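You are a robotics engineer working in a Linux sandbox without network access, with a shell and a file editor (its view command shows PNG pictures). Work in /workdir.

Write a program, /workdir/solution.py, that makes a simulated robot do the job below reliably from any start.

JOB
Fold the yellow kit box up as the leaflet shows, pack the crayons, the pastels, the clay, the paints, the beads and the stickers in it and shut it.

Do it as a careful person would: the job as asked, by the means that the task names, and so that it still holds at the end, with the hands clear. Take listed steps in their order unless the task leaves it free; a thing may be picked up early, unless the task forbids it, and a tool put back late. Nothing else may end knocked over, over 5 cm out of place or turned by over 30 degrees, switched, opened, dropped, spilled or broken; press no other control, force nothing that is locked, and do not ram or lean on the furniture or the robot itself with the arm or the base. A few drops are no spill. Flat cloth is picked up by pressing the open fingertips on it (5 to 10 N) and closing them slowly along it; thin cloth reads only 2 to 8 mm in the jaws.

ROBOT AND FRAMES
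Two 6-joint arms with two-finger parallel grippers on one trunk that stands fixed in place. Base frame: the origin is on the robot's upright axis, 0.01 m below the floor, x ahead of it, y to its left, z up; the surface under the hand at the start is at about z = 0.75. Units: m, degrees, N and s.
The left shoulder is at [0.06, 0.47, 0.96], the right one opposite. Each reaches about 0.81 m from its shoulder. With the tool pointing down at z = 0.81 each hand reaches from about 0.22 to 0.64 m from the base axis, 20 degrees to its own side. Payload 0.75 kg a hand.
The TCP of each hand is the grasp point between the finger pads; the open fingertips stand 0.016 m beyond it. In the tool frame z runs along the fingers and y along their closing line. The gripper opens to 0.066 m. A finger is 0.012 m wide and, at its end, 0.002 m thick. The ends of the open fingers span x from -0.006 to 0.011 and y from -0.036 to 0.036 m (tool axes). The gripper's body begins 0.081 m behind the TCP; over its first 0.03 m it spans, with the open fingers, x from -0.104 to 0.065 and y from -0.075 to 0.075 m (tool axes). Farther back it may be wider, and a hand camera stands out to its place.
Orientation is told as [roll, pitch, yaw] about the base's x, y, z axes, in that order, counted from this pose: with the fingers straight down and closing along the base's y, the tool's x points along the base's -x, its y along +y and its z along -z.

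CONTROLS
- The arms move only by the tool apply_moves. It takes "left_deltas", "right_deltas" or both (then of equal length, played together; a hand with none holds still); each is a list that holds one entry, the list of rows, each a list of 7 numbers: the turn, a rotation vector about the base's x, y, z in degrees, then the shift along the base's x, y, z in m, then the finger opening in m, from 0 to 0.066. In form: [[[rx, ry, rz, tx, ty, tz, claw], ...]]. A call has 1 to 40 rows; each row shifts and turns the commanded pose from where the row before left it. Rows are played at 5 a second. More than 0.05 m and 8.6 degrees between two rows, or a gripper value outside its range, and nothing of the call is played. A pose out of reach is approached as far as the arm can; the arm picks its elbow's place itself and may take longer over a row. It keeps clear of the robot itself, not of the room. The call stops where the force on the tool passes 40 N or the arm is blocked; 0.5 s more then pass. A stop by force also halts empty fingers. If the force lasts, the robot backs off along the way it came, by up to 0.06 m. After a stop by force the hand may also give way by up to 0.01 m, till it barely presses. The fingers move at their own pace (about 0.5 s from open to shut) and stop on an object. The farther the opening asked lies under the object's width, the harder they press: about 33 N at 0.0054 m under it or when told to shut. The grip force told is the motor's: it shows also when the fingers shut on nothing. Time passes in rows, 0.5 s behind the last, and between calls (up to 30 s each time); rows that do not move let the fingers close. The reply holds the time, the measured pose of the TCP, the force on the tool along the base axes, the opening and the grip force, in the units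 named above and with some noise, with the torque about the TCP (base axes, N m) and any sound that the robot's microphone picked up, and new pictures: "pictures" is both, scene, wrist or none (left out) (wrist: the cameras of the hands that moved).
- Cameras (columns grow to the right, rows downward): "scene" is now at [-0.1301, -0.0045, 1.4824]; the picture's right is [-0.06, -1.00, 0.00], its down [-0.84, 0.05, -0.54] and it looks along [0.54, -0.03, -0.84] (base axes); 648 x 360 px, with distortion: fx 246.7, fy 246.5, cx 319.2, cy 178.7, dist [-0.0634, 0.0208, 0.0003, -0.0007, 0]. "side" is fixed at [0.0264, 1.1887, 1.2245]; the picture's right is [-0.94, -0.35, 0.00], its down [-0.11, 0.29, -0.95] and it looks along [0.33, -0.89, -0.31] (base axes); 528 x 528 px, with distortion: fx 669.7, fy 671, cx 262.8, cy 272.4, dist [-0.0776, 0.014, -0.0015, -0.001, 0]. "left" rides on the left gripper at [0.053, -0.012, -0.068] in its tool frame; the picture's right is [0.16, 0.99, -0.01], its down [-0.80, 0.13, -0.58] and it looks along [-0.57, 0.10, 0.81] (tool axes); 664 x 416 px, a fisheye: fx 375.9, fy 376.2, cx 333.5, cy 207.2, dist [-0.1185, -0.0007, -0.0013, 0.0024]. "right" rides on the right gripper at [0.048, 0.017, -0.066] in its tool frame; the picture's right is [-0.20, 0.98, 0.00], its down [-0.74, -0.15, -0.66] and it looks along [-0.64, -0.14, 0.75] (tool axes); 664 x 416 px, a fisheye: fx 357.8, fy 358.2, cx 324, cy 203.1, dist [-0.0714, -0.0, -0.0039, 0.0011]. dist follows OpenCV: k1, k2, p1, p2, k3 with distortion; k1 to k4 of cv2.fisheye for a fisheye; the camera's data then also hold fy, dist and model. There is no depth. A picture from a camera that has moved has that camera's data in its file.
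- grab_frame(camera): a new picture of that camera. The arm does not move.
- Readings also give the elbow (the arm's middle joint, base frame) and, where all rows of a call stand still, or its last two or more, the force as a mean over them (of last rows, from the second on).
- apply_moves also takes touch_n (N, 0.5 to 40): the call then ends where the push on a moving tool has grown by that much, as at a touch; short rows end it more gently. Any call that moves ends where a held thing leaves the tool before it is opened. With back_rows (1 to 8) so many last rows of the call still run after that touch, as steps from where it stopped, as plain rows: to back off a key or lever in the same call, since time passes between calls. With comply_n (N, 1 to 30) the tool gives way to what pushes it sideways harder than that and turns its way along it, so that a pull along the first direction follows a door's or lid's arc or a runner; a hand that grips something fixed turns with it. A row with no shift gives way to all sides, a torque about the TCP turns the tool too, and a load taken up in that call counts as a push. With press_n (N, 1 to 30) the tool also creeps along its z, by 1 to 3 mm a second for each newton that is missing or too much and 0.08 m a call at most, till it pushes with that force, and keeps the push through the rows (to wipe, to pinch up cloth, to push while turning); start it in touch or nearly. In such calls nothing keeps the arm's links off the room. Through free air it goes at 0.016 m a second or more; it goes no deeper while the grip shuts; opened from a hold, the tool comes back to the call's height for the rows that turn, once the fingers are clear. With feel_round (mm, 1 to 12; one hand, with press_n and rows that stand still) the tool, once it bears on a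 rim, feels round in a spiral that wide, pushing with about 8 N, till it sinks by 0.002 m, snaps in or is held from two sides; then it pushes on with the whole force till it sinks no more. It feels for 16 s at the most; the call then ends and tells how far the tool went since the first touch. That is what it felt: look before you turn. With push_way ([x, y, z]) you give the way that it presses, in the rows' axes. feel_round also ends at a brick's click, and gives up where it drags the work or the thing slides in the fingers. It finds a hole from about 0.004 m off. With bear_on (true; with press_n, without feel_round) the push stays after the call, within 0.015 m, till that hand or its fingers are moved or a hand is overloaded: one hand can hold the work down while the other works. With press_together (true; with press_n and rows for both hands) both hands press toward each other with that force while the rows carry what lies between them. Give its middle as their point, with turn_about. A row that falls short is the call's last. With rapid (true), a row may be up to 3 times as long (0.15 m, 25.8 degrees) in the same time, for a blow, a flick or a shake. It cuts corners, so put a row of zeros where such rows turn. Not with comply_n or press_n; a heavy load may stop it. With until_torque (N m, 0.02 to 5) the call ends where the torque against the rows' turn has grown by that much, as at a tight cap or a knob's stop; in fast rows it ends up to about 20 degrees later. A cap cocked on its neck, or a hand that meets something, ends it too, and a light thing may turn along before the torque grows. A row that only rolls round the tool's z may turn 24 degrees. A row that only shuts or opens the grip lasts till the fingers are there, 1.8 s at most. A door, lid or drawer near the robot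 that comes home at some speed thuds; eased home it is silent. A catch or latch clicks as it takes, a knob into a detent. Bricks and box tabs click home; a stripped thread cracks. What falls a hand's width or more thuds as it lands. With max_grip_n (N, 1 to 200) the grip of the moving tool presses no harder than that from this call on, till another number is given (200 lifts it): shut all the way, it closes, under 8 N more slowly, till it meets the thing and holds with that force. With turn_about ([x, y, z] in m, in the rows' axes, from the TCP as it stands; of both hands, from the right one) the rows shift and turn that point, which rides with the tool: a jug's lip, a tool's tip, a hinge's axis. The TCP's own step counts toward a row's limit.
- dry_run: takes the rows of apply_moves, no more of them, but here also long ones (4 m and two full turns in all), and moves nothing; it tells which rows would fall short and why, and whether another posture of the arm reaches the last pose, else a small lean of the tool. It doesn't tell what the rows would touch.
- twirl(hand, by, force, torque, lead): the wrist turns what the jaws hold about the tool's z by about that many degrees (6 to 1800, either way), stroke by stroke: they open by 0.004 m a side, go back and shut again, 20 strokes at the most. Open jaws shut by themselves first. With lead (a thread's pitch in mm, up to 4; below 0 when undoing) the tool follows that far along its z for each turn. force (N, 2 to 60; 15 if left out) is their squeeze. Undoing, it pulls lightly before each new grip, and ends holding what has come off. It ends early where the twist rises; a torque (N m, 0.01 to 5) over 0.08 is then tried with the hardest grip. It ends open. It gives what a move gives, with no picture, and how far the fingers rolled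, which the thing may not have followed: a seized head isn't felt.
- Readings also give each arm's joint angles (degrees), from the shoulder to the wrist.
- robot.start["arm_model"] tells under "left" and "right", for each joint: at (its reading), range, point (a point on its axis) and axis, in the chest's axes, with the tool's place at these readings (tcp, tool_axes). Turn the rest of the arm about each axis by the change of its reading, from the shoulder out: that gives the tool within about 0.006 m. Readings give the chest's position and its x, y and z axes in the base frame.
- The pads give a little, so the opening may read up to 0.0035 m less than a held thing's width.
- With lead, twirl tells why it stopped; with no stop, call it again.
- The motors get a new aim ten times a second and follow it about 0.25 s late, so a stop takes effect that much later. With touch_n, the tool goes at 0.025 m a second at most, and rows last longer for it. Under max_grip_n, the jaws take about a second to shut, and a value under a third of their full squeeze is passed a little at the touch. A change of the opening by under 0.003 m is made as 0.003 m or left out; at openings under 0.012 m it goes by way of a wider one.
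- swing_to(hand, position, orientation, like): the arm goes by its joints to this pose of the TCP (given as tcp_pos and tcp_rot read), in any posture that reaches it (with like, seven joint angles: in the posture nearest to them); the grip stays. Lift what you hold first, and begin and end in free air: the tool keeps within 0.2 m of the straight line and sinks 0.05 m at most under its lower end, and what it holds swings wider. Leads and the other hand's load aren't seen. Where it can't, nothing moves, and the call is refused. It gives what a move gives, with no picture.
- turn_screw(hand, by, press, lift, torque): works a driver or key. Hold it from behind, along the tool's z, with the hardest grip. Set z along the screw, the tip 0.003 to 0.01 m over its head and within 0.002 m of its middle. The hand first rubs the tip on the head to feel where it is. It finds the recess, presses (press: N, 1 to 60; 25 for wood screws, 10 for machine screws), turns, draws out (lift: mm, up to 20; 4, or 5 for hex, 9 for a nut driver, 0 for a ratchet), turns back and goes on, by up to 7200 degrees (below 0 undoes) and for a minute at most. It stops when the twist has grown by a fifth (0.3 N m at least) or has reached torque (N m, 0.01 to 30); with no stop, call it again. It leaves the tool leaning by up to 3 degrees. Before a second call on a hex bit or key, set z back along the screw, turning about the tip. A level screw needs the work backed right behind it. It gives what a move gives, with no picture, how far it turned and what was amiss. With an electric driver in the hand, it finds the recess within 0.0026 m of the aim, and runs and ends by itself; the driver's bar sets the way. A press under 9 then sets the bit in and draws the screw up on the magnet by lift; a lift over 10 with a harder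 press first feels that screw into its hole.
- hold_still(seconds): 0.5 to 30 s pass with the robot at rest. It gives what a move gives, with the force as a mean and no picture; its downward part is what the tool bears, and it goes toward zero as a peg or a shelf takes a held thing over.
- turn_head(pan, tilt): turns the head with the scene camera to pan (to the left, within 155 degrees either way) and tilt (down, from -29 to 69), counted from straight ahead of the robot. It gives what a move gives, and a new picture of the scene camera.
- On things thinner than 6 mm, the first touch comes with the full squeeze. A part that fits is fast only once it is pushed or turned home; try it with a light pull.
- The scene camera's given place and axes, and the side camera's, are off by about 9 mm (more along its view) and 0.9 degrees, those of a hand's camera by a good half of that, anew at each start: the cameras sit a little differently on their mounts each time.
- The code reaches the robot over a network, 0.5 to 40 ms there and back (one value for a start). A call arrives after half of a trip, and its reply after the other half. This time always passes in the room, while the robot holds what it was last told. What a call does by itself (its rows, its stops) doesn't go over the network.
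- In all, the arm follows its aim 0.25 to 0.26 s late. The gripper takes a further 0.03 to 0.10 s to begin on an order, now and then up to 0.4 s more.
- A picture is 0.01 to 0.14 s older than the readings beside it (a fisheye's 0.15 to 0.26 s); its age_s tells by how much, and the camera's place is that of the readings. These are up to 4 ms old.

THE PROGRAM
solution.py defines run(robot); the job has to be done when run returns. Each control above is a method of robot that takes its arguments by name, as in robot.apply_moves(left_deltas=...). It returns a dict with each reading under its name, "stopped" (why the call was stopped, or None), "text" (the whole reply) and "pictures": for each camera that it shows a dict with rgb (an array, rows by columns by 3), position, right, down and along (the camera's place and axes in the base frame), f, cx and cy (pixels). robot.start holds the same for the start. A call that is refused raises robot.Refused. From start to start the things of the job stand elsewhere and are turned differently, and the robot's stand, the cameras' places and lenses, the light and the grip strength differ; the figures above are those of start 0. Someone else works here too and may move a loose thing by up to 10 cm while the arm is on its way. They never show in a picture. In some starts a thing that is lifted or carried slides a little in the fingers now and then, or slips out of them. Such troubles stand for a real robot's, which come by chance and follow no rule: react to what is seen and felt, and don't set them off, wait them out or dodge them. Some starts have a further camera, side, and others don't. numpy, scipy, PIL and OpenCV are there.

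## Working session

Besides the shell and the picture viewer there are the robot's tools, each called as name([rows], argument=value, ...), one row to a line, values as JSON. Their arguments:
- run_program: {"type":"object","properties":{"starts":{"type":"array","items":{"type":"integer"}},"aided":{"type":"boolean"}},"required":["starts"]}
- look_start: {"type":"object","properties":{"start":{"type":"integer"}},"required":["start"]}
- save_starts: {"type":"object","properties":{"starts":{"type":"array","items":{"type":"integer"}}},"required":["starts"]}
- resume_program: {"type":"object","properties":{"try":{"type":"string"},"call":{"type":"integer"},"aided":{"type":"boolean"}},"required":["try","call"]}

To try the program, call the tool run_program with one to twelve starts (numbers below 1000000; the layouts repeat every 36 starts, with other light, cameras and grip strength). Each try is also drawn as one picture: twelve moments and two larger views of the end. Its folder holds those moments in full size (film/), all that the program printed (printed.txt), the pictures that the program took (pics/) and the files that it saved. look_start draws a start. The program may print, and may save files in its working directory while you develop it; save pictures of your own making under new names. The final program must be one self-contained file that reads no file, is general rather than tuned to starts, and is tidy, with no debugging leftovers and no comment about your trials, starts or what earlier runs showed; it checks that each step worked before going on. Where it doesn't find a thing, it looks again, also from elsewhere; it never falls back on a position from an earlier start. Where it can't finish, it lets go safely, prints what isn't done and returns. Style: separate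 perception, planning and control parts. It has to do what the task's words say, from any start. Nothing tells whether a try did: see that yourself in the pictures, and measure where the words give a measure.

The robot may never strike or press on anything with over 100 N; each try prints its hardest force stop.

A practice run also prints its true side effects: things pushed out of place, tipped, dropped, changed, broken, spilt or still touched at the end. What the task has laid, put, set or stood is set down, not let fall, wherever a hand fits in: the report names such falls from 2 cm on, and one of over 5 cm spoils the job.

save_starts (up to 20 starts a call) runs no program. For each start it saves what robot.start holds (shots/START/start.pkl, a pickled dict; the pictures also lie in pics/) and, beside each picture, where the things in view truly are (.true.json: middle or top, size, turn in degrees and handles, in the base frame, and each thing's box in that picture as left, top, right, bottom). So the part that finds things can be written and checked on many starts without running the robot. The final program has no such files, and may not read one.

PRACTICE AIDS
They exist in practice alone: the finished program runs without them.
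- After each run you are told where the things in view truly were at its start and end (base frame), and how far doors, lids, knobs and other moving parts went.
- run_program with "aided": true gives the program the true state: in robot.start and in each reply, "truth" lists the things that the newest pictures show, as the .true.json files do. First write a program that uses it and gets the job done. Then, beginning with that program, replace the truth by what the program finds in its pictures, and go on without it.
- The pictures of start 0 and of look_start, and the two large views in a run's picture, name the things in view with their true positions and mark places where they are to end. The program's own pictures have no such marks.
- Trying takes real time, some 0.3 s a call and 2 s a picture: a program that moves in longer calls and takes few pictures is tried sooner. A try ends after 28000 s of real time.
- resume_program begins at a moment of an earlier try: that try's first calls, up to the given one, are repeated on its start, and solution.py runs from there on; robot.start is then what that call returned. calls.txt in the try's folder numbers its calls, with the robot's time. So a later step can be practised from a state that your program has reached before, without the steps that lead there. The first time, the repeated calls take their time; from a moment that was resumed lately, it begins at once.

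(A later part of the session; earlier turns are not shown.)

```bash
cd /workdir && cat src/50_plan.py src/55_strokes.py src/60_control.py
```

```text
# ======================================================================================
# Planning: reach and clearance
# ======================================================================================
FAST, MEDIUM, SLOW = 0.035, 0.012, 0.005  # metres a row
Waypoint = namedtuple("Waypoint", "tip width pace load angles", defaults=(MEDIUM, NO_LOAD, None))
Plan = namedtuple("Plan", "cost hand stroke joints spheres choice")
PARKED = {"left": DEG * np.array([-15, 5, 80, 0, 85, 0]), "right": DEG * np.array([15, 5, 80, 0, 85, 0])}
LEAST_CLEARANCE, GOOD_CLEARANCE = 1 * MM, 18 * MM


def shortfall(value, good, worst):
    """0 where a value is good, rising to 1 where it is at its worst."""
    return np.sum(np.maximum((good - np.asarray(value)) / (good - worst), 0) ** 2)


def posture_cost(q):
    margins = np.minimum(q - JOINT_RANGE[0], JOINT_RANGE[1] - q) / DEG
    if margins.min() < 4 or q[2] < 24 * DEG or q[4] < 5 * DEG:
        return np.inf
    return shortfall(margins, 25, 4) + 2 * shortfall(q[2] / DEG, 60, 24) + shortfall(q[4] / DEG, 25, 5)


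def sphere_gap(first, second):
    return np.min(cdist(first[:, :3], second[:, :3]) - first[:, 3:] - second[:, 3])


class Planner:
    """Picks, among the ways to do a stroke, one that is well within reach and clear of everything else.

    A stroke is a dict of phases, each a list of waypoints. It begins and ends in free air.
    """

    def __init__(self, world, margin=0.0):
        self.world, self.margin, self.known_solids = world, margin, {}

    def spheres(self, hand, q, width):
        """Spheres around the fingers, the hand and the forearm: x, y, z, radius."""
        tcp, points, _ = self.world.kinematics[hand].chain(q + self.world.part(hand + " joints"))
        local = hand_spheres(width, self.world.mounts[hand])
        centres = np.r_[transform(tcp, local[:, :3]), np.linspace(points[3], points[2], 7)[1:]]
        return np.c_[transform(self.world.base(hand), centres), np.r_[local[:, 3], np.full(6, 0.038)]]

    def clearance(self, spheres, touched=(), angles=None):
        """Least distance to the table and the things on it; the fingers may touch those that are named."""
        key = tuple(np.round(list(angles.values()), 3)) + tuple(angles) if angles else ()
        if key not in self.known_solids:
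            solids = self.world.solids(angles or {})
            self.known_solids[key] = (list(solids), np.array([inverse(solid.pose) for solid in solids.values()]),
                                      np.array([solid.size / 2 for solid in solids.values()]))
        names, frames, halves = self.known_solids[key]
        local = spheres[:, :3] @ frames[:, :3, :3].transpose(0, 2, 1) + frames[:, None, :3, 3]
        gaps = np.linalg.norm(np.maximum(np.abs(local) - halves[:, None], 0), axis=2) - spheres[:, 3]
        gaps[[name in touched for name in names], :FINGER_SPHERES] = np.inf
        heights = spheres[:, 2] - spheres[:, 3] - self.world.table
        return min(gaps.min(), heights[FINGER_SPHERES if touched else 0:].min())

    def rate(self, hand, stroke, touched, near, choice):
        waypoints = [waypoint for phase in stroke.values() for waypoint in phase]
        joints, posture = [], 0
        for waypoint in waypoints:
            q = self.world.joints_for(hand, waypoint.tip, joints[-1] if joints else None)
            posture = np.inf if q is None else max(posture, posture_cost(q))
            if posture == np.inf:
                return None
            joints.append(q)
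        spheres, clearance = [], np.inf
        for waypoint, q in zip(waypoints, joints):
            spheres.append(self.spheres(hand, q, waypoint.width))
            clearance = min(clearance, self.clearance(spheres[-1], touched, waypoint.angles) - self.margin)
            if clearance < LEAST_CLEARANCE:
                return None
        cost = posture + 3 * shortfall(clearance, GOOD_CLEARANCE, 0) + 0.03 * np.abs(joints[0] - near).sum()
        return Plan(cost, hand, stroke, joints, np.concatenate(spheres), choice)

    def plans(self, hand, make, choices, touched, near, dislike=lambda **choice: 0):
        """All feasible strokes that `make` gives for the combinations of choices, the best first."""
        found = []
        for values in itertools.product(*choices.values()):
            choice = dict(zip(choices, values))
            stroke = make(**choice)
            plan = stroke and self.rate(hand, stroke, touched, near, choice)
            if plan:
                found.append(plan._replace(cost=plan.cost + dislike(**choice)))
        return sorted(found, key=lambda plan: plan.cost)

    @staticmethod
    def pair(workers, holders):
        """The best plans for a working and a holding hand that keep clear of each other."""
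        best, least = None, np.inf
        for worker in workers:
            for holder in holders:
                if worker.cost + holder.cost >= least:
                    break
                if sphere_gap(worker.spheres[::11], holder.spheres) < 8 * MM:
                    continue
                gap = sphere_gap(worker.spheres, holder.spheres)
                cost = worker.cost + holder.cost + 3 * shortfall(gap, 35 * MM, 8 * MM)
                if gap > 8 * MM and cost < least:
                    best, least = (worker, holder), cost
        if best is None:
            raise Failure("there is no room for both hands")
        return best

    def lifted(self, hand, q, height):
        """Joints at which the hand has risen and drawn back a little toward its shoulder."""
        tip = self.world.tip(hand, q)
        back = unit((self.world.kinematics[hand].shoulder - tip[:3, 3]) * [1, 1, 0])
        raised = self.world.joints_for(hand, pose(height * (Z + 0.3 * back)) @ tip, q)
        return q if raised is None or posture_cost(raised) == np.inf else raised

    def route(self, starts, goals):
        """Stations (joints and opening for both hands) of a clear way through free air."""
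        goals = {**starts, **goals}
        ways = {}
        for hand in HANDS:
            (first, opening), (last, width) = starts[hand], goals[hand]
            ways[hand] = [[first, first, last, last], [first, last, last, last], [first, first, first, last]]
            for height in (0.04, 0.1):
                up, over = self.lifted(hand, first, height), self.lifted(hand, last, height)
                ways[hand] += [[first, up, over, last]]
            ways[hand] += [[first, up, PARKED[hand], last], [first, PARKED[hand], over, last]]
            ways[hand] = [self.trace(hand, list(zip(way, (opening, opening, width, width)))) for way in ways[hand]]
        options = []
        for left, right in itertools.product(*ways.values()):
            gaps = np.array([sphere_gap(a, b) for a, b in zip(left.spheres, right.spheres)])
            options.append((left.cost + right.cost + 30 * max(min(gaps[0], gaps[-1], 0.03) - gaps.min(), 0), left, right))
        _, left, right = min(options, key=lambda option: option[0])
        return [dict(zip(HANDS, stations)) for stations in zip(left.stroke[1:], right.stroke[1:])]

    def trace(self, hand, stations):
        states = [(a + share * (b - a), opening + share * (width - opening))
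                  for (a, opening), (b, width) in zip(stations, stations[1:]) for share in np.linspace(0, 1, 12)]
        spheres = [self.spheres(hand, *state) for state in states]
        gaps = np.array([self.clearance(each) for each in spheres])
        length = np.abs(np.diff([q for q, _ in stations], axis=0)).max(1).sum()
        return Plan(0.05 * length + 50 * max(min(gaps[0], gaps[-1], 0.025) - gaps.min(), 0), hand, stations, None, spheres, None)


# ======================================================================================
# Planning: the strokes. Angles that are chosen among are in degrees.
# ======================================================================================
CREASE_TORQUE = 0.66  # N m for each metre of crease
HOLD_FORCE = -19 * Z
EAR_FORCE = 0.7
HOVER = 0.075
FLIPS = (1, -1)


def tool_axes(pointing, closing):
    along = unit(pointing)
    across = unit(closing - along * (along @ closing))
    return np.stack([np.cross(across, along), across, along], 1)


def leaning(world, hand, point, lean, bearing, spin=0):
    """Tool axes in the box's frame, leaning toward the hand's shoulder or `bearing` degrees off that way."""
    home = transform(inverse(world.box), world.kinematics[hand].shoulder) - point
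    toward = rotation(Z * bearing * DEG) @ unit(home * [1, 1, 0])
    axes = tool_axes(-Z * np.cos(lean * DEG) - toward * np.sin(lean * DEG), np.cross(toward, Z))
    return axes @ rotation(Z * spin * DEG)


def tip_lift(axes):
    """How far the middle of a leaning fingertip is above its lowest corner."""
    return 0.0049 * abs(axes[2, 0])


def waypoint(world, point, axes, width, pace=MEDIUM, force=np.zeros(3), lever=0.0, angles=None):
    """A waypoint from a pose and a force in the box's frame; the force acts `lever` along the closing line."""
    box = world.box
    tip, force = box @ pose(point, axes), box[:3, :3] @ force
    return Waypoint(tip, width, pace, np.r_[force, np.cross(lever * tip[:3, 1], force)], angles)


def viewing(world, hand, target, distance, lean, bearing, spin):
    """The hand's camera looks past the fingers at a point."""
    axes = leaning(world, hand, target, lean, bearing, spin)
    eye = pose(axes=axes) @ inverse(TIP) @ world.mounts[hand]
    return {"approach": [waypoint(world, target - transform(eye, distance * unit((0, -0.15, 1))), axes, OPEN, FAST)]}


def holding(world, hand, x, y, lean, bearing, spin):
    """Both fingertips press the flat card onto the table."""
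    width = OPEN
    axes = leaning(world, hand, (x, y, 0), lean, bearing, spin)
    point = np.array([x, y, CARD + tip_lift(axes)])
    above = waypoint(world, point + HOVER * Z, axes, width, FAST)
    touching = waypoint(world, point - MM * Z, axes, width, SLOW)
    return {"approach": [above, waypoint(world, point + 0.01 * Z, axes, width, FAST)],
            "press": [touching, waypoint(world, point - MM * Z, axes, width, SLOW, HOLD_FORCE)],
            "leave": [touching, above]}


class Crease:
    """Places the open hand across a level crease. Points are (outward, up) from the crease."""

    def __init__(self, world, name, along, lean, flip):
        panel = PANELS[name]
        self.world, self.axis, self.outward, self.flip = world, panel.axis, np.cross(Z, panel.axis), flip
        self.origin = panel.pivot + along * np.abs(panel.axis)
        self.upright = tool_axes(-Z * np.cos(lean * DEG) - np.abs(panel.axis) * np.sin(lean * DEG), flip * self.outward)

    def vector(self, pair):
        return pair[0] * self.outward + pair[1] * Z

    def edge(self, name):
        """How far outward a flat panel ends."""
        outline = PANELS[name].outline - self.origin
        corners = np.c_[outline @ self.axis, outline @ self.outward]
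        return max(a[1] + (b[1] - a[1]) * a[0] / (a[0] - b[0])
                   for a, b in zip(corners, np.roll(corners, -1, 0)) if a[0] * b[0] <= 0 and a[0] != b[0])

    def place(self, finger, point, tilt, width=OPEN, bearer=0, **more):
        """The tip of the outer (+1) or inner (-1) finger at a point, the hand tilted outward."""
        axes = rotation(-self.axis * tilt * DEG) @ self.upright
        middle = self.origin + self.vector(point) - finger * self.flip * axes[:, 1] * width / 2
        return waypoint(self.world, middle + tip_lift(axes) * Z, axes, width, lever=bearer * self.flip * width / 2, **more)

    def pinch(self, length, roll, level=2.0):
        """One finger stands inside the crease; the other closes on the cut edge and rolls it up.

        `level` is the tilt at which the outer finger just meets the table.
        """
        gap = 0.3 * (OPEN - length)
        foot, held = np.array([length + gap - OPEN, 0.5 * MM]), OPEN - gap
        down = self.place(1, (length + gap, -2.5 * MM), 7, pace=SLOW)
        rolled = self.place(-1, foot, -roll)
        return {"approach": [raised(down, HOVER), raised(down, 0.01)],
                "press": [down, self.place(1, (length + gap, -2.5 * MM), 7, force=0.6 * HOLD_FORCE)],
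                "rock": [self.place(-1, foot, -1, force=HOLD_FORCE)],
                "level": [self.place(-1, foot, level, force=HOLD_FORCE)],
                "pinch": [self.place(-1, foot, level, held, force=HOLD_FORCE)._replace(width=length - 0.003)],
                "roll": [self.place(-1, foot, -roll, held - MM, pace=SLOW, force=HOLD_FORCE)._replace(width=length - 0.003)],
                "release": [rolled._replace(force=HOLD_FORCE), rolled, self.place(-1, foot + (0.002, 0.005), 0)]}

    def push(self, edge, direction, tilt, force=0.0, gap=0.0, overlap=0.011, **more):
        """The outer finger behind a panel that ends at `edge` and runs at the angle `direction`."""
        face = max(direction, (84.5 - tilt) * DEG)
        point = edge - overlap * polar(face) - (CARD / 2 + gap) * polar(face + np.pi / 2)
        point[1] = max(point[1], MM)
        return self.place(1, point, tilt, force=self.vector(force * polar(direction + np.pi / 2)), **more)


def crease_length(name):
    return np.ptp(PANELS[name].outline @ PANELS[name].axis)


def steps(start, end, size):
    return np.linspace(start, end, max(2, int(np.ceil(abs(end - start) / size)) + 1))


def flap_folding(world, name, bend, press, along, lean, flip, first_tilt, last_tilt):
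    """Lifts a flap off the table if it is flat, and folds it over to the angle `bend`."""
    crease = Crease(world, name, along, lean, flip)
    length, start = crease.edge(name), world.angles[name]
    force = CREASE_TORQUE * crease_length(name) / length

    def at(angle, **more):
        tilt = np.interp(angle / DEG, (40, 120), (first_tilt, last_tilt))
        return crease.push(length * polar(angle), angle, tilt, angles={name: angle}, **more)

    if start < 9 * DEG:
        stroke, start = crease.pinch(length, 17), 12 * DEG
    else:
        stroke = {"approach": [raised(at(start, gap=0.008), 0.05), at(start, gap=0.008)]}
    rest = 0.55 * bend
    stroke["fold"] = ([at(start, gap=0.004)]
                      + [at(angle, force=force * min(1, 0.3 + angle - start)) for angle in steps(start, bend, 12 * DEG)]
                      + [at(bend, force=force + press)])
    stroke["unload"] = [at(angle) for angle in steps(bend, rest, 20 * DEG)] + [at(rest, gap=0.006)]
    stroke["leave"] = [raised(stroke["unload"][-1], 0.04)]
    return stroke


def raised(start, height):
    return start._replace(tip=pose(height * Z) @ start.tip, pace=FAST, load=NO_LOAD)


def ear_folding(world, hand, name, bend, lean, bearing, flip):
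    """One finger sweeps an ear inward to the angle `bend`; it pushes low so as not to tip the side wall."""
    panel, width = PANELS[name], 0.04
    aim = np.sign(panel.pivot) * (0.108, EAR_CREASE + 0.046, 0)
    pointing = leaning(world, hand, panel.pivot, lean, bearing)[:, 2]
    tipping = []

    def at(angle, push=0.0, gap=0.0):
        frame, facing = (panel_frames({**world.angles, name: each})[name] for each in (angle, np.clip(angle, 0, 80 * DEG)))
        axes = tool_axes(pointing, -flip * facing[:3, 2])
        finger = aim + (FINGER_EDGES * [1, flip, 1]) @ axes.T @ frame[:3, :3]
        finger = finger[within(panel.outline, finger)]
        contact = finger[np.argmax(finger[:, 2])]
        tipping.append(np.cos(angle) * (contact[2] - finger[:4, 2].max()))
        point = transform(frame, aim - (contact[2] + gap) * Z) - flip * axes[:, 1] * width / 2
        return waypoint(world, point, axes, width, force=push * frame[:3, 2], angles={name: angle})

    start, rest = world.angles[name], 0.55 * bend
    stroke = {"approach": [raised(at(start, gap=0.016), 0.06), at(start, gap=0.012)],
              "fold": [at(angle, EAR_FORCE) for angle in steps(start, bend, 15 * DEG)],
              "unload": [at(angle) for angle in steps(bend, rest, 20 * DEG)] + [at(rest, gap=0.008)],
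              "leave": [raised(at(rest, gap=0.008), 0.06)]}
    return stroke if max(tipping) < 3 * MM else None


def front_chain(wall, curl):
    """With the front wall at one angle and the two creases above it sharing another: angles, edge, direction."""
    angles = {"front wall": wall, "wall top": curl / 2, "inner wall": curl / 2}
    edge = WALL * polar(wall) + 0.007 * polar(wall + curl / 2) + 0.0465 * polar(wall + curl)
    return angles, edge, wall + curl


def front_raising(world, along, lean, flip, first_tilt, last_tilt):
    """Lifts the end of the front flaps, stands the front wall up and curls the inner wall over."""
    stroke = {}
    crease = Crease(world, "front wall", along, lean, flip)

    def at(wall, curl, **more):
        angles, edge, direction = front_chain(wall * DEG, curl * DEG)
        tilt = np.interp(wall + curl, (50, 180), (first_tilt, last_tilt))
        return crease.push(edge, direction, tilt, overlap=0.015, angles=angles, **more)

    top = Crease(world, "wall top", along, lean, flip)
    stroke = top.pinch(top.edge("inner wall"), 32)
    path = [(0, 14), (8, 18), (18, 24), (30, 32), (42, 42), (54, 54), (66, 66), (78, 80), (88, 95), (90, 110), (90, 125), (90, 140)]
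    stroke["fold"] = [at(*path[0], gap=0.004)] + [at(*state, force=np.interp(state[1], (14, 30, 80, 110), (0, 1.2, 1.5, 3))) for state in path]
    stroke["unload"] = [at(*state) for state in ((90, 120), (85, 100), (70, 90), (55, 80), (45, 70))] + [at(45, 70, gap=0.008)]
    stroke["leave"] = [raised(stroke["unload"][-1], 0.03)]
    return stroke


def front_locking(world, along, lean, flip, tilt):
    """The inner finger rolls the inner wall down over the ears; the fingers then squeeze its tabs home."""
    crease = Crease(world, "front wall", along, lean, flip)

    def at(wall, curl, width, force=0.0, gap=0.0):
        angles, edge, direction = front_chain(wall * DEG, curl * DEG)
        normal = polar(direction + np.pi / 2)
        point = edge - 0.014 * polar(direction) - (CARD / 2 + gap) * normal
        return crease.place(-1, point, np.interp(wall + curl, (150, 240), (tilt, 0)), width,
                            force=crease.vector(force * normal), angles=angles)

    wall, curl = world.angles["front wall"] / DEG, (world.angles["wall top"] + world.angles["inner wall"]) / DEG
    path = [(wall + share * (90 - wall), curl + share * (max(curl, 100) - curl)) for share in np.linspace(0, 1, 5)]
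    angles = front_chain(np.pi / 2, np.pi)[0]
    middle = np.array([-0.0035, 0.016])
    return {"approach": [raised(at(wall, curl, OPEN, gap=0.012), 0.02), at(wall, curl, OPEN, gap=0.012)],
            "fold": [at(*state, OPEN, 1.0) for state in path] + [at(90, angle, OPEN, 3) for angle in (115, 130, 145)],
            "close": [at(90, 145, 0.034, 3), at(90, 160, 0.025, 1), at(90, 170, 0.018)],
            "squeeze": [crease.place(0, middle, 0, 0.01, angles=angles)],
            "leave": [crease.place(0, middle, 0, 0.04, angles=angles), crease.place(0, middle + (0, 0.06), 0, 0.04, angles=angles)]}


# ======================================================================================
# Control
# ======================================================================================
Row = namedtuple("Row", "q width load")


class Servo:
    """Leads one soft arm's command by its sag and its friction, so that the joints arrive where they should."""

    def __init__(self, kinematics, reply):
        self.kinematics = kinematics
        self.read(reply)
        self.target = Row(self.q, OPEN, NO_LOAD)
        self.lean, self.bias = np.zeros(6), np.zeros(6)
        self.command = kinematics.forward(self.aim(self.q) + START_LEAD)

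    def read(self, reply):
        self.q = self.kinematics.read_joints(reply)
        self.width = reply[self.kinematics.hand + "_width"]

    def aim(self, q):
        load = self.kinematics.gravity_load(q)
        return q - SAG_PER_LOAD * load + self.lean * (FRICTION + FRICTION_PER_LOAD * np.abs(load)) + self.bias

    def loaded(self, row):
        return row.q + self.kinematics.deflection(row.q, row.load)

    def advance(self, row):
        """The robot's row of seven numbers that leads on to this target."""
        loaded = self.loaded(row)
        self.lean = np.clip(self.lean + (loaded - self.loaded(self.target)) / (0.04 * DEG) + (loaded - row.q) / (0.5 * DEG), -1, 1)
        self.bias *= np.exp(-np.abs(row.q - self.target.q)[:5].max() / (40 * DEG))
        command = self.kinematics.forward(self.aim(loaded))
        turn = rotation_vector(command[:3, :3] @ self.command[:3, :3].T) / DEG
        deltas = np.r_[turn, command[:3, 3] - self.command[:3, 3], row.width]
        self.target, self.command = row, command
        return deltas

    def push(self):
        """The force with which the fingertips push, from how far the joints lag behind their aims."""
        compliance = np.stack([self.kinematics.deflection(self.q, axis) for axis in np.eye(6)[:3]], 1)
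        return np.linalg.lstsq(compliance, self.loaded(self.target) - self.q, rcond=None)[0]

    def correct(self):
        """Learns from where the joints came to rest in free air."""
        error = self.target.q - self.q
        off = np.abs(error) > DEG * np.array([0.08, 0.08, 0.12, 0.2, 0.2, 0.5])
        self.bias += np.clip(error, -DEG, DEG) * off * np.where(error * self.lean > 0, 0.8, 0.3)
        self.lean = np.sign(error) * off

    def recover(self):
        """After a stop the robot has put its command back to where the arm stands."""
        self.target = Row(self.q, self.target.width, NO_LOAD)
        self.lean, self.bias = np.zeros(6), np.zeros(6)
        self.command = self.kinematics.forward(self.aim(self.q))


class Arms:
    """Moves the fingertips of both hands along true paths and takes pictures."""

    def __init__(self, robot, world):
        self.robot, self.world = robot, world
        self.servos = {hand: Servo(world.kinematics[hand], robot.start) for hand in HANDS}

    def tip(self, hand):
        return self.world.tip(hand, self.servos[hand].q)

    def target(self, hand):
        return self.world.tip(hand, self.servos[hand].target.q)

    def miss(self, hand):
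        return self.tip(hand)[:3, 3] - self.target(hand)[:3, 3]

    def finger_heights(self, hand):
        tip = self.tip(hand)
        return tip[2, 3] - tip_lift(tip) + tip[2, 1] * self.servos[hand].width * np.array([0.5, -0.5]) - self.world.table

    def views(self, reply):
        joints = {hand: servo.q for hand, servo in self.servos.items()}
        widths = {hand: servo.width for hand, servo in self.servos.items()}
        return [View(camera, picture, joints, widths) for camera, picture in reply["pictures"].items()
                if camera != "side"]

    def look(self, *cameras):
        return [view for camera in cameras for view in self.views(self.robot.grab_frame(camera=camera))]

    def play(self, rows, rest=0, **options):
        """Plays equally long lists of rows, one for each hand that moves."""
        deltas = np.array([[self.servos[hand].advance(row) for row in part + part[-1:] * rest]
                           for hand, part in rows.items()])
        size = np.maximum(np.linalg.norm(deltas[..., :3], axis=2) / 8.5, np.linalg.norm(deltas[..., 3:6], axis=2) / 0.049)
        pieces = np.maximum(np.ceil(size.max(0)), 1).astype(int)
        deltas[..., :6] /= pieces[None, :, None]
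        deltas = np.round(np.repeat(deltas, pieces, 1), 9)
        for first in range(0, deltas.shape[1], 40):
            lists = {hand + "_deltas": [part[first:first + 40].tolist()] for hand, part in zip(rows, deltas)}
            reply = self.robot.apply_moves(**lists, **options)
            for servo in self.servos.values():
                servo.read(reply)
            if reply["stopped"]:
                for hand in rows:
                    self.servos[hand].recover()
                raise Failure(reply["stopped"])
        return reply

    def move(self, paths, rest=0, **options):
        """Follows straight lines through waypoints; the hands reach their n-th waypoints together."""
        rows = {hand: [self.servos[hand].target] for hand in paths}
        for leg in zip(*paths.values()):
            starts = [self.world.tip(hand, rows[hand][-1].q) for hand in paths]
            count = 1
            for start, goal in zip(starts, leg):
                distance, angle = separation(start, goal.tip)
                count = max(count, int(np.ceil(max(distance / goal.pace, angle / min(7 * DEG, 8 * goal.pace)) - 0.2)))
            for hand, start, goal in zip(paths, starts, leg):
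                before = rows[hand][-1]
                for share in np.arange(1, count + 1) / count:
                    q = self.world.joints_for(hand, blend(start, goal.tip, share), rows[hand][-1].q)
                    if q is None or np.any(q < JOINT_RANGE[0]) or np.any(q > JOINT_RANGE[1]):
                        raise Failure(f"the {hand} hand cannot reach its way")
                    rows[hand].append(Row(q, before.width + share * (goal.width - before.width),
                                          before.load + share * (goal.load - before.load)))
        return self.play({hand: part[1:] for hand, part in rows.items()}, rest, **options)

    def swing(self, goals, rest=0):
        """Moves by the joints through free air; `goals` holds joint angles and an opening for a hand."""
        before = {hand: self.servos[hand].target[:2] for hand in HANDS}
        rows = {hand: [] for hand in HANDS}
        for station in Planner(self.world).route(before, goals):
            count = 0
            for hand in HANDS:
                tips = [self.world.tip(hand, q) for q in np.linspace(before[hand][0], station[hand][0], 9)]
                distance, angle = 8 * np.max([separation(a, b) for a, b in zip(tips, tips[1:])], 0)
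                count = max(count, int(np.ceil(max(distance / 0.042, angle / (8 * DEG), 1e-3))))
            for hand in HANDS:
                rows[hand] += [Row(q, station[hand][1], NO_LOAD)
                               for q in np.linspace(before[hand][0], station[hand][0], count + 1)[1:]]
            before = station
        self.play({hand: part for hand, part in rows.items()
                   if hand in goals or np.ptp([row.q for row in part], axis=0).max() > 1e-6}, rest)

    def settle(self, *hands, within=1.5 * MM):
        """Works off what is left of the hands' errors in free air."""
        for _ in range(4):
            off = [hand for hand in hands if np.linalg.norm(self.miss(hand)) > within]
            if not off:
                return
            for hand in off:
                self.servos[hand].correct()
            self.play({hand: [self.servos[hand].target] for hand in off}, rest=1)
```

```bash
cd /workdir && cat src/65_watch.py src/70_job.py src/devwrap.py src/e10.py src/e7.py src/e9.py; cat build.py mock.py last.sh calls.py ed.py lib.py mont.py
```

```text
# ======================================================================================
# Control: looking
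# ======================================================================================
CALIBRATION_VIEWS = 7


class Watcher:
    """Takes the cameras to where they see what is needed and keeps the world up to date."""

    def __init__(self, arms):
        self.arms, self.world, self.robot = arms, arms.world, arms.robot

    def overview(self, pan=0):
        self.arms.swing({hand: (PARKED[hand], OPEN) for hand in HANDS})
        return self.arms.views(self.robot.turn_head(pan=pan, tilt=52))[0]

    def note_things(self, view):
        self.world.things.update(find_packs(view, self.world, PACKS))
        leaflet = find_leaflet(view, self.world.eye(view), self.world.table)
        if leaflet:
            self.world.things["leaflet"] = leaflet

    def calibration_postures(self, hand):
        """Postures as unlike each other as can be, from all of which the hand sees the flat blank."""
        targets = {"left": (-0.08, 0.03), "right": (0.05, 0.22)}[hand]
        choices = dict(target=[y * Y for y in targets], distance=(0.22, 0.3), lean=(10, 25, 40),
                       bearing=range(-120, 121, 40), spin=range(-150, 151, 60))
        here = self.arms.servos[hand].q
        plans = Planner(self.world, margin=0.04).plans(hand, partial(viewing, self.world, hand), choices, (), here)
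        options = np.array([plan.joints[0] for plan in plans if plan.cost < 1.5
                            and (self.world.tip(hand, plan.joints[0]) @ self.world.mounts[hand])[2, 2] < -0.65])
        chosen = [options[0]]
        while len(chosen) < CALIBRATION_VIEWS:
            chosen.append(options[np.argmax(cdist(options, chosen, "seuclidean", V=options.var(0)).min(1))])
        return sorted(chosen, key=lambda q: q[5])

    def calibrate(self):
        world = self.world
        for view in self.arms.views(self.robot.start):
            if view.camera in HANDS:
                given = inverse(world.kinematics[view.camera].read_tcp(self.robot.start)) @ view.given_pose
                world.mounts[view.camera] = fit_mount(view, given)
        for pan in (0, 25, -25):
            scene = self.overview(pan)
            score, x, y, yaw = search_blank(scene, scene.given_pose)
            if score > 0.5:
                break
        else:
            raise Failure("the flat box is not to be seen")
        world.state[world.slots["box"]] = 0, 0, yaw, x, y, TABLE_GUESS
        self.note_things(scene)
        views = [scene]
        for hand in HANDS:
            for q in self.calibration_postures(hand):
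                self.arms.swing({other(hand): (PARKED[other(hand)], OPEN), hand: (q, OPEN)}, rest=3)
                views += self.arms.look(hand)
        guesses = [align_to_blank(view, inverse(world.box) @ world.eye(view)) for view in views]
        agreeing = world.refine(views, match_outline, (4, 4, 4, 8, 5, 3, 3), guesses)
        R.say('agreeing', agreeing)
        self.note_things(scene)


# ======================================================================================
# The job
# ======================================================================================
SETTING_TIME = 6  # seconds for which a crease is held so that it keeps its share of the bend
KEPT_SHARE = 0.595
LEANS = (-40, -30, -20, -10, 0, 10, 20, 30, 40)
HOLD_SPOTS = {"floor": {"x": (-0.04, 0.0, 0.04), "y": (-0.06, 0.02, 0.06)},
              "lid": {"x": (-0.04, 0.0, 0.04), "y": (0.18, 0.21)},
              "front": {"x": (-0.04, 0.0, 0.04), "y": (-0.04, -0.01)},
              "back": {"x": (-0.04, 0.0, 0.04), "y": (0.06, 0.17)}}


def family(name):
    """A panel, its parent and all that hangs on it."""
    members = [name]
    for child in HINGES:
        if PANELS[child].parent in members:
            members.append(child)
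    return members + [PANELS[name].parent]


class Job:
    def __init__(self, arms):
        self.arms, self.world, self.robot = arms, arms.world, arms.robot

    def plans(self, hand, make, choices, touched, **more):
        return Planner(self.world).plans(hand, make, choices, touched, self.arms.servos[hand].q, **more)

    def holders(self, hand, spot):
        flat = [name for name, frame in panel_frames(self.world.angles).items() if frame[2, 2] > 0.99]
        choices = dict(HOLD_SPOTS[spot], lean=(15, 28, 38), bearing=(-50, -25, 0, 25, 50), spin=(0, 180))
        return self.plans(hand, partial(holding, self.world, hand), choices, flat,
                          dislike=lambda lean, **_: (lean / 70) ** 2)

    def play(self, phase, *plans, **options):
        return self.arms.move({plan.hand: plan.stroke[phase] for plan in plans if phase in plan.stroke}, **options)

    def begin(self, *plans):
        self.arms.swing({plan.hand: (plan.joints[0], plan.stroke["approach"][0].width) for plan in plans})
        self.play("approach", *plans, rest=1)
        self.arms.settle(plans[0].hand)

    def pinch(self, worker):
        outer = self.arms.finger_heights(worker.hand)
        lower = np.argmin(outer)
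        self.play("rock", worker, rest=1)
        inner = self.arms.finger_heights(worker.hand)
        rocked, levelled = worker.stroke["rock"][0].tip, worker.stroke["level"][0].tip
        share = np.clip((inner[lower] - outer[lower] - 0.3 * MM) / OPEN / (3 * DEG), 0, 2)
        fix = blend(rocked, levelled, share) @ inverse(levelled)
        self.arms.move({worker.hand: [point._replace(tip=fix @ point.tip) for point in worker.stroke["level"]]}, rest=1)
        R.say('heights', outer / MM, inner / MM, self.arms.finger_heights(worker.hand) / MM, 'share %.2f' % share)
        self.arms.move({worker.hand: [point._replace(tip=fix @ point.tip) for point in worker.stroke["pinch"]]}, rest=5, max_grip_n=9)
        R.say('pinched', self.arms.finger_heights(worker.hand) / MM, self.arms.servos[worker.hand].width)
        self.play("roll", worker, rest=12)
        R.say('rolled', self.arms.servos[worker.hand].width)
        self.play("release", worker)

    def fold(self, worker, holder):
        self.begin(worker, holder)
        self.play("press", worker, holder, rest=1)
        if "pinch" in worker.stroke:
            self.pinch(worker)
        self.play("fold", worker)
        self.robot.hold_still(seconds=SETTING_TIME)
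        self.play("unload", worker)
        self.play("leave", worker)
        self.play("leave", holder)

    def fold_flap(self, name, hand, bend, press, alongs):
        choices = dict(along=alongs, lean=LEANS, flip=FLIPS, first_tilt=(5, 20), last_tilt=(-20, 0, 20))
        workers = self.plans(hand, partial(flap_folding, self.world, name, bend, press), choices, family(name),
                             dislike=lambda lean, first_tilt, **_: (lean / 50) ** 2 + (20 - first_tilt) / 40)
        self.fold(*Planner.pair(workers, self.holders(other(hand), PANELS[name].parent)))
        self.world.expect({name: KEPT_SHARE * bend})

    def fold_side(self, side):
        self.fold_flap(side + " side", "left", 148 * DEG, 7, (-0.07, -0.04, -0.01))
        self.world.expect({f"{side} {end} ear": -14 * DEG for end in ("front", "back")})

    def fold_ear(self, name, bend):
        hand, spot = ("left", "back") if "front" in name else ("right", "front")
        choices = dict(lean=(0, 10, 20, 30), bearing=(-75, -50, -25, 0, 25, 50, 75), flip=FLIPS)
        workers = self.plans(hand, partial(ear_folding, self.world, hand, name, bend), choices, family(name) + ["floor", "front wall", "wall top", "inner wall", "back wall", "lid"],
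                             dislike=lambda lean, **_: (lean / 50) ** 2)
        self.fold(*Planner.pair(workers, self.holders(other(hand), spot)))
        self.world.expect({name: KEPT_SHARE * bend})

    def raise_front(self):
        choices = dict(along=(-0.025, 0, 0.025), lean=LEANS, flip=FLIPS, first_tilt=(10, 25), last_tilt=(0, 20))
        workers = self.plans("left", partial(front_raising, self.world), choices, family("front wall"),
                             dislike=lambda lean, first_tilt, **_: (lean / 50) ** 2 + (25 - first_tilt) / 40)
        self.fold(*Planner.pair(workers, self.holders("right", "floor")))
        self.world.expect(front_chain(52 * DEG, 83 * DEG)[0])

    def lock_front(self):
        choices = dict(along=(0,), lean=LEANS, flip=FLIPS, tilt=(-10, 0, 10))
        touched = family("front wall") + ["left front ear", "right front ear"]
        workers = self.plans("left", partial(front_locking, self.world), choices, touched,
                             dislike=lambda lean, **_: (lean / 50) ** 2)
        worker, holder = Planner.pair(workers, self.holders("right", "floor"))
        self.begin(worker, holder)
        self.play("press", holder)
        self.play("fold", worker)
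        self.play("close", worker, max_grip_n=25)
        self.arms.move({"left": [worker.stroke["squeeze"][0]._replace(width=0)]}, rest=8)
        self.play("leave", worker)
        self.play("leave", holder)
        self.world.expect({**front_chain(np.pi / 2, np.pi)[0], **{f"{side} {part}": np.pi / 2 for side in HANDS for part in ("side", "front ear")}})


import pickle, time, base64, traceback
np.set_printoptions(precision=1, suppress=True, linewidth=200)
class Recorder:
    """dev only: logs every call and checkpoints"""
    def __init__(s, robot, n0=0):
        s.r = robot; s.start = robot.start; s.Refused = robot.Refused; s.n = n0; s.log = []; s.marks = {}; s.ctx = None; s.truth = robot.start.get('truth'); s.lines = []
        s.rec('start', {}, robot.start)
    def rec(s, name, kw, res):
        e = {k: v for k, v in res.items() if k not in ('pictures', 'text')}
        e['pictures'] = {c: {k: v for k, v in p.items() if k != 'rgb'} for c, p in res.get('pictures', {}).items()}
        e['extra'] = [l for l in res['text'].split('\n') if not l.startswith(('left', 'right', 'chest', 'head', 'time', 'taken'))]
        e.update(n=s.n, call=name, kw=kw)
        if e['extra']: s.say('   !', e['extra'])
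        if s.ctx:
            a = s.ctx; e['state'] = a.world.state.copy(); e['mounts'] = dict(a.world.mounts)
            e['servo'] = {h: dict(q=v.q, w=v.width, target=tuple(v.target), lean=v.lean.copy(), bias=v.bias.copy(), command=v.command) for h, v in a.servos.items()}
        if res.get('truth'): s.truth = res['truth']
        if 'time_s' in res: s.last = res
        s.log.append(e)
    def say(s, *a): s.lines.append(f'[{s.n}] ' + ' '.join(map(str, a)))
    def __getattr__(s, name):
        def f(**kw):
            res = getattr(s.r, name)(**kw); s.n += 1; s.rec(name, kw, res); return res
        return f
    def mark(s, name, extra=None):
        a = s.ctx
        s.marks[name] = pickle.loads(pickle.dumps(dict(n=s.n, extra=extra, world=(a.world.state, a.world.covariance, a.world.mounts), things={k: tuple(v) for k, v in a.world.things.items()}, offset=s.__dict__.get('offset'),
            servo={h: dict(q=v.q, width=v.width, target=tuple(v.target), lean=v.lean, bias=v.bias, command=v.command) for h, v in a.servos.items()})))
        s.say('== mark', name, 't', s.last['time_s'] if 'last' in s.__dict__ else '')
    def save(s):
        pickle.dump(dict(log=s.log, marks=s.marks), open('log.pkl', 'wb')); open('say.txt', 'w').write('\n'.join(s.lines) + '\n')
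def restore(robot, M):
    rec = Recorder(robot, M.get('n', 0)); w = World({h: Kinematics(h) for h in HANDS})
    if 'world' in M: w.state, w.covariance, w.mounts = M['world']
    w.things = {k: Solid(*v) for k, v in M.get('things', {}).items()}; rec.offset = M.get('offset')
    if 'servo' in M:
        a = Arms.__new__(Arms); a.robot, a.world, a.servos = rec, w, {}
        for h, d in M['servo'].items():
            v = Servo.__new__(Servo); v.__dict__.update(d, kinematics=w.kinematics[h], target=Row(*d['target'])); a.servos[h] = v
    else: a = Arms(rec, w)
    rec.ctx = a
    global R; R = rec
    return a
def tell(tag, *hands):
    a = R.ctx; B = inverse(a.world.box)
    for h in hands:
        R.say(tag, h[0], 'at', transform(B, a.tip(h)[:3, 3]) / MM, 'miss', B[:3, :3] @ a.miss(h) / MM, 'push', B[:3, :3] @ a.servos[h].push(), 'F', np.round(B[:3, :3] @ R.last[h + '_wrist_force']).astype(int), 'w %.0f' % (a.servos[h].width / MM))
def short(n): return ''.join(x[0] for x in n.replace('yellow kit box ', '').split())
def snap(tag, *cams):
    for c in cams: R.grab_frame(camera=c)
    if R.truth:
        b = [t for t in R.truth if t['name'] == 'yellow kit box']
        R.say(tag, 'TRUE', *[(t['centre'], t['yaw'], t['tilt']) for t in b], ' '.join(sorted('%s=%.1f' % (short(t['name']), t['now']) for t in R.truth if abs(t.get('now', 0)) > .5)))
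def run(robot):
    a = restore(robot, pickle.loads(base64.b64decode(SAVED)))
    try: experiment(a, a.world)
    except Exception: R.say(traceback.format_exc()[-900:])
    finally: R.save()
def tool(w, p, pointing, closing, off=0):
    z = unit(pointing); y = unit(np.array(closing) - z * (z @ closing))
    return w.box @ pose(np.array(p) * MM - y * off, np.stack([np.cross(y, z), y, z], 1))
def lean(d, a): return -Z * np.cos(a * DEG) - unit(d) * np.sin(a * DEG)
def now(n): return ([x['now'] for x in R.truth if x['name'].endswith(n)] + [np.nan])[0]
def spy(job, pics=()):
    play = job.play
    def wrapped(phase, *plans, **kw):
        if phase == 'approach':
            for p in plans: R.say('plan', p.hand, '%.2f' % p.cost, p.choice, p.joints[1] / DEG)
        if phase in pics and 'fold' in plans[0].stroke: tell('before ' + phase, plans[0].hand); snap('before ' + phase, plans[0].hand)
        return play(phase, *plans, **kw)
    job.play = wrapped
    return job
def true_pose(T, angles):
    F = panel_frames(angles); A = []; B = []
    for t in T:
        n = t['name'].replace('yellow kit box ', '')
        if n == 'yellow kit box': A.append((0, 0)); B.append(t['centre'][:2])
        if n in HINGES: A.append(transform(F[n], PANELS[n].pivot)[:2]); B.append(t['pivot'][:2])
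    A = np.array(A); B = np.array(B); a = A - A.mean(0); b = B - B.mean(0)
    M = pose(axes=rotation(Z * np.arctan2((a[:, 0] * b[:, 1] - a[:, 1] * b[:, 0]).sum(), (a * b).sum()))); M[:2, 3] = B.mean(0) - M[:2, :2] @ A.mean(0)
    return M
def sync(tag, *cams):
    """dev only: box pose and hinges from the truth; OFFSET = my frame from true frame"""
    w = R.ctx.world; T = []
    for c in cams: R.grab_frame(camera=c); T += [t for t in R.truth if t['name'] not in [u['name'] for u in T]]
    R.truth = T; snap(tag)
    if 'MOCK' in globals(): return
    w.expect({t['name'][15:]: t['now'] * DEG for t in T if 'now' in t})
    B = R.offset @ true_pose(T, w.angles)
    w.state[w.slots['box'][2:5]] = np.arctan2(B[1, 0], B[0, 0]), B[0, 3], B[1, 3]
def calibrated(a):
    Watcher(a).calibrate(); w = a.world; R.offset = w.box @ inverse(pose(w.table * Z) @ true_pose(R.start['truth'], {})); R.mark('cal')
    T = {t['name']: t for t in R.start['truth']}
    R.say('table %.4f' % w.table, 'leaflet' in w.things, *[(transform(inverse(R.offset), w.things[n].pose[:3, 3]) - T[n]['centre'])[:2] / MM if n in w.things and n in T else n for n in PACKS])
def experiment(a, w):
    calibrated(a); j = Job(a)
    for n, h, alongs, spot in (('left side', 'left', (-.07, -.04), 'floor'), ('lid flap', 'right', (0, .05, -.05), None)):
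        S = a.servos[h]; mv = lambda *p, **k: a.move({h: list(p)}, **k)
        def make(along, lean, flip):
            c = Crease(w, n, along, lean, flip); L = c.edge(n); gap = .005; foot = np.array([L + gap - OPEN, .5 * MM])
            P = lambda r, **k: c.place(-1, foot, r, OPEN - gap, force=HOLD_FORCE, pace=SLOW, **k)._replace(width=L - .008)
            down = c.place(-1, foot, 2.5, pace=SLOW)
            return dict(approach=[raised(down, .06), raised(down, .01)], press=[down, c.place(-1, foot, 2.5, force=HOLD_FORCE)], pinch=[P(2.5)], roll=[P(r, bearer=-1) for r in (-3, -4.5, -6, -7.5, -9, -10.5, -12, -14, -17)], leave=[c.place(-1, foot, -5), raised(down, .06)])
        P = j.plans(h, make, dict(along=alongs, lean=LEANS, flip=FLIPS), family(n), dislike=lambda lean, **_: (lean / 50) ** 2)
        if not P: R.say('no plan', n); continue
        if spot: W, H = Planner.pair(P, j.holders(other(h), spot)); both = (W, H)
        else: W = P[0]; both = (W,); a.swing({'left': (PARKED['left'], OPEN)})
        j.begin(*both); j.play('press', *both, rest=1); j.play('pinch', W, rest=9, max_grip_n=5); s = [a.finger_heights(h)[::W.choice['flip']] / MM, '%.1f' % (S.width / MM)]; w0 = S.width
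        for k, p in enumerate(W.stroke['roll']):
            mv(p); s.append('%.1f/%.1f' % (S.width / MM, R.last[h + '_gripper_force']))
            if k == 0: R.grab_frame(camera=h); s.append('a%.1f' % now(n))
            if S.width < w0 - .006: break
        R.say(n, W.choice, *s); j.play('leave', *both)
def experiment(a, w):
    j = spy(Job(a), ('unload', 'close'))
    S = [('s1', lambda: j.fold_side('left'), 'left side', 60), ('s2', lambda: j.fold_side('right'), 'right side', 60),
         ('e1', lambda: j.fold_ear('left front ear', 135 * DEG), 'left front ear', 50), ('e2', lambda: j.fold_ear('right front ear', 135 * DEG), 'right front ear', 50),
         ('f1', j.raise_front, 'front wall', 30), ('f2', j.lock_front, 'front wall', 80)]
    done = pickle.loads(base64.b64decode(SAVED)).get('name'); k = [s[0] for s in S].index(done) + 1 if done else 0
    for tag, f, n, least in S[k:]:
        f(); sync(tag, 'left', 'right'); R.mark(tag)
        if w.angles[n] < least * DEG: break
    snap('end', 'side')
def experiment(a, w):
    j = Job(a); S = a.servos['left']; mv = lambda *p, **k: a.move({'left': list(p)}, **k)
    def fin(flip=-1):
        T = inverse(w.box) @ a.tip('left'); return (T[:3, 3] + flip * T[:3, 1] * S.width / 2 - tip_lift(T) * Z)[[0, 2]] / MM
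    # friction: on the table, on the free blank
    for name, p in (('table', (.06, -.235, 0)), ('blank', (.06, -.05, .003))):
        ax = tool_axes(-Z, Y); W = lambda f, dz=0, d=12: waypoint(w, np.array(p) + dz * Z, tool_axes(-Z, -X), .04, MEDIUM, np.array([-f, 0, -d]))
        a.swing({'left': (w.joints_for('left', W(0, .06).tip), .04), 'right': (PARKED['right'], OPEN)}); mv(W(0, .005, 0), W(0, 0, 0), W(0), rest=1); s = [fin()]
        for f in (3, 5, 7, 9, 11, 13):
            mv(W(f), rest=2); s.append('%d: %.1f' % (f, s[0][0] - fin()[0]))
            if s[0][0] - fin()[0] > 8: break
        R.say(name, *s, R.last['left_wrist_force']); mv(W(0), W(0, 0, 0), W(0, .06, 0)); sync('', 'left')
    for n, ln, flip, inw, hold in (('right side', 20, -1, 11, (-.11, -.02, 35, 0, 0)),):
        c = Crease(w, n, -.05, -ln, flip); L = c.edge(n); tilt = 10
        down = c.place(1, (L + .003, -2 * MM), tilt, pace=SLOW)
        H = Planner(w).rate('right', holding(w, 'right', *hold), NAMES, a.servos['right'].q, {})
        a.swing({'left': (w.joints_for('left', raised(down, .06).tip), OPEN), 'right': (H.joints[0], OPEN)}); j.play('approach', H); j.play('press', H, rest=1)
        R.say(sphere_gap(Planner(w).spheres('left', w.joints_for('left', pose(.05*X) @ down.tip), OPEN), H.spheres))
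        mv(raised(down, .01), rest=1); a.settle('left'); hp = H.stroke['press'][-1]
        P = lambda th, p, d=0: c.place(1, L * polar(th * DEG) - (0, 1.5 * MM), tilt, bearer=1, force=-d * Z - p * c.outward, pace=.002)
        mv(down, P(0, 2, 4), rest=1); s = [fin()]
        a.move({'left': [P(0, f, 4) for f in np.linspace(2, inw, 4)], 'right': [hp._replace(load=hp.load + np.r_[w.box[:3, :3] @ c.outward * f, 0, 0, 0]) for f in np.linspace(0, inw - 3, 4)]}, rest=1); s.append(fin()); tell('', 'right')
        for th in (4, 8, 12, 16, 20, 24, 28, 34, 40):
            mv(P(th, inw), rest=1); f = fin(); R.grab_frame(camera='left'); t = now(n)
            R.say(th, f, 'cmd z %.1f a%.1f' % (50 * np.sin(th * DEG), t), inverse(w.box)[:3, :3] @ S.push(), -inverse(w.box)[:3, :3] @ R.last['left_wrist_force'])
            if f[0] < 115: break
        a.move({'left': [P(th, 0)], 'right': [hp]}); R.say(fin()); mv(raised(down, .05)); sync('', 'left')
import sys,glob,pickle,base64
# build.py exp.py [calN | run mark]
src=''.join(open(f).read() for f in sorted(glob.glob('src/[0-9]*.py')))
if len(sys.argv)>1:
    M={}
    if len(sys.argv)==3: M=dict(world=pickle.load(open(sys.argv[2]+'.pkl','rb')))
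    if len(sys.argv)==4:
        f=glob.glob(f'runs/{sys.argv[2]}*/log.pkl')[0]; M=dict(pickle.load(open(f,'rb'))['marks'][sys.argv[3]],name=sys.argv[3]); print('resume',f.split('/')[1],'call',M['n'])
    i=sys.argv[2][3:] if len(sys.argv)==3 else f.split('/')[1].split('start')[1] if len(sys.argv)==4 else ''
    if M.get('offset') is None and glob.glob(f'off{i}.pkl'): M['offset']=pickle.load(open(f'off{i}.pkl','rb'))
    src+='\n\nSAVED=%r\n'%base64.b64encode(pickle.dumps(M)).decode()+open('src/devwrap.py').read()+open('src/'+sys.argv[1]).read()
compile(src,'s','exec'); open('solution.py','w').write(src.rstrip()+'\n')
# python3 mock.py [start] : dry-runs solution.py on an ideal robot (no contacts), prints say.txt tail
import os; os.environ['OMP_NUM_THREADS']='1'
import sys,pickle,json,numpy as np
from dev import shot,truth
G={'MOCK':1}; exec(compile(open('solution.py').read(),'solution.py','exec'),G); globals().update({k:v for k,v in G.items() if not k.startswith('__')})
i=int(sys.argv[1]) if len(sys.argv)>1 else 0
class Mock:
    class Refused(Exception): pass
    def __init__(s,i):
        s.start=shot(i); s.start['truth']=list(truth(i).values()); s.k={h:Kinematics(h) for h in HANDS}; s.t=0; s.pics=0; s.calls=0
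        s.q={h:s.k[h].read_joints(s.start) for h in HANDS}; s.cmd={h:Servo(s.k[h],s.start).command for h in HANDS}; s.w={h:OPEN for h in HANDS}
        M=pickle.loads(G['base64'].b64decode(G['SAVED'])) if 'SAVED' in G else {}
        for h,d in M.get('servo',{}).items(): s.q[h]=d['q']; s.cmd[h]=d['command']; s.w[h]=d['width']
    def reply(s):
        r=dict(s.start,pictures={},stopped=None,text='time',time_s=s.t); s.calls+=1
        for h in HANDS:
            T=s.k[h].forward(s.q[h]); m=s.k[h].mirror
            r[h+'_tcp_pos']=T[:3,3]; r[h+'_tcp_rot']=Rotation.from_matrix(T[:3,:3]@TOOL_DOWN).as_euler('xyz',degrees=True)
            r[h+'_joint angles']=np.insert(s.q[h]*[m,1,1,m,1,m]/DEG,2,0); r[h+'_width']=s.w[h]; r[h+'_mean force']=np.zeros(3)
        return r
    def apply_moves(s,**kw):
        for h in HANDS:
            if h+'_deltas' not in kw: continue
            rows=np.array(kw[h+'_deltas'][0]); assert len(rows)<=40
            for d in rows:
                assert 0<=d[6]<=.066
                s.cmd[h]=pose(s.cmd[h][:3,3]+d[3:6],rotation(d[:3]*DEG)@s.cmd[h][:3,:3]); s.w[h]=d[6]
                qc=s.k[h].solve(s.cmd[h],s.q[h]); q=qc
                for _ in range(4): q=qc+SAG_PER_LOAD*s.k[h].gravity_load(q)
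                s.q[h]=q
        s.t+=len(rows)*.2+.5
        return s.reply()
    def hold_still(s,seconds): s.t+=seconds; return s.reply()
    def turn_head(s,**kw): return dict(s.reply(),pictures={'scene':s.start['pictures']['scene']})
    def grab_frame(s,camera): s.pics+=1; return dict(stopped=None,text='taken',truth=s.start['truth'],pictures={camera:s.start['pictures'][camera]})
G['World'].refine=lambda s,views,*a,**k:[999]*len(views); G['align_to_blank']=lambda v,e:e
m=Mock(i); os.makedirs('/tmp/mock',exist_ok=True); os.chdir('/tmp/mock'); G['run'](m)
t=open('say.txt').read(); print('ERROR '+t[-700:] if 'Traceback' in t or 'Error' in t or 'Failure' in t else 'ok','time %.0f calls %d pics %d'%(m.t,m.calls,m.pics))
# last.sh [cols scale]: say.txt + montage of the newest run
d=$(ls -d runs/* | tail -1); echo $d; cat $d/say.txt; python3 mont.py v/m.png ${1:-3} ${2:-0.7} $(ls $d/pics/*.png | grep -v /000_ | tail -${3:-12})
# calls.py run first last [hand]: tips in the box frame per call
from lib import *
np.set_printoptions(precision=1)
L=pickle.load(open(sorted(glob.glob(f'runs/{sys.argv[1]}*/log.pkl'))[0],'rb'))['log']; w=World(KIN)
for e in L:
    if int(sys.argv[2])<=e['n']<=int(sys.argv[3]) and 'time_s' in e and 'state' in e:
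        w.state=e['state']; B=inverse(w.box)
        for h in sys.argv[4:] or HANDS:
            T=B@w.tip(h,KIN[h].read_joints(e)); G=B@w.tip(h,e['servo'][h]['target'][0]); wd=e[h+'_width']
            print(e['n'],h[0],'t',e['time_s'],'f+',(T[:3,3]+T[:3,1]*wd/2)/MM,'f-',(T[:3,3]-T[:3,1]*wd/2)/MM,'miss',(T[:3,3]-G[:3,3])/MM,'w %.1f g %.0f'%(wd/MM,e[h+'_gripper_force']),*e['extra'])
import glob
def sub(f,a,b):
    f=glob.glob(f'/workdir/src/{f}*')[0]; s=open(f).read(); assert s.count(a)>=1,(f,a); open(f,'w').write(s.replace(a,b,1))
def between(f,a,b,new):
    f=glob.glob(f'/workdir/src/{f}*')[0]; s=open(f).read(); i=s.index(a); j=s.index(b,i+1) if b else len(s); open(f,'w').write(s[:i]+new+s[j:])
import os; os.environ['OMP_NUM_THREADS']=os.environ['OPENBLAS_NUM_THREADS']='1'
import glob,pickle,json,sys,time
for f in sorted(glob.glob('/workdir/src/[0-9]*.py')): exec(compile(open(f).read(),f,'exec'))
np.set_printoptions(precision=2,suppress=True,linewidth=200)
from dev import truth,true_box,shot
from plot import plot,grid
KIN={h:Kinematics(h) for h in HANDS}
def views_of(e,cams=('left','right','scene')):
    return [View(c,p,{h:KIN[h].read_joints(e) for h in HANDS},{h:e[h+'_width'] for h in HANDS}) for c,p in e.get('pictures',{}).items() if c in cams]
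import sys,cv2,numpy as np,glob
# usage: mont.py out cols scale files...
out,cols,sc=sys.argv[1],int(sys.argv[2]),float(sys.argv[3])
ims=[]
for f in sys.argv[4:]:
    im=cv2.imread(f)
    if '_left' in f or '_right' in f: im=im[::-1,::-1].copy()
    k=min(664/im.shape[1],416/im.shape[0]); im=cv2.resize(im,None,fx=k*sc,fy=k*sc,interpolation=cv2.INTER_AREA if k*sc<1 else cv2.INTER_CUBIC)
    c=np.zeros((int(416*sc)+1,int(664*sc)+1,3),np.uint8); c[:im.shape[0],:im.shape[1]]=(255*(im/255.)**0.75).astype(np.uint8)
    cv2.putText(c,f.split('/')[-1][:-4],(3,12),0,0.45,(0,255,0),1); ims.append(c)
while len(ims)%cols: ims.append(np.zeros_like(ims[0]))
cv2.imwrite(out,np.vstack([np.hstack(ims[i:i+cols]) for i in range(0,len(ims),cols)]))
```

```bash
cd /workdir && python3 build.py e10.py && python3 mock.py 13 && cat /tmp/mock/say.txt
```

```text
ok time 109 calls 53 pics 16
[30] agreeing [999, 999, 999, 999, 999, 999, 999, 999, 999, 999, 999, 999, 999, 999, 999]
[30] == mark cal t 64.9
[30] table 0.7450 True [ 2.  -8.5] [ 3.1 -5.4] [-0.8  3.7] paints [-0.8  0.9] [-2.4  0.9]
[48] left side {'along': -0.07, 'lean': -30, 'flip': 1} [-48.1 -43. ] 42.0 42.0/0.0 anan 42.0/0.0 42.0/0.0 42.0/0.0 42.0/0.0 42.0/0.0 42.0/0.0 42.0/0.0 42.0/0.0
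[68] lid flap {'along': -0.05, 'lean': 0, 'flip': -1} [-23.  -22.5] 34.2 34.2/0.0 anan 34.2/0.0 34.2/0.0 34.2/0.0 34.2/0.0 34.2/0.0 34.2/0.0 34.2/0.0 34.2/0.0
```

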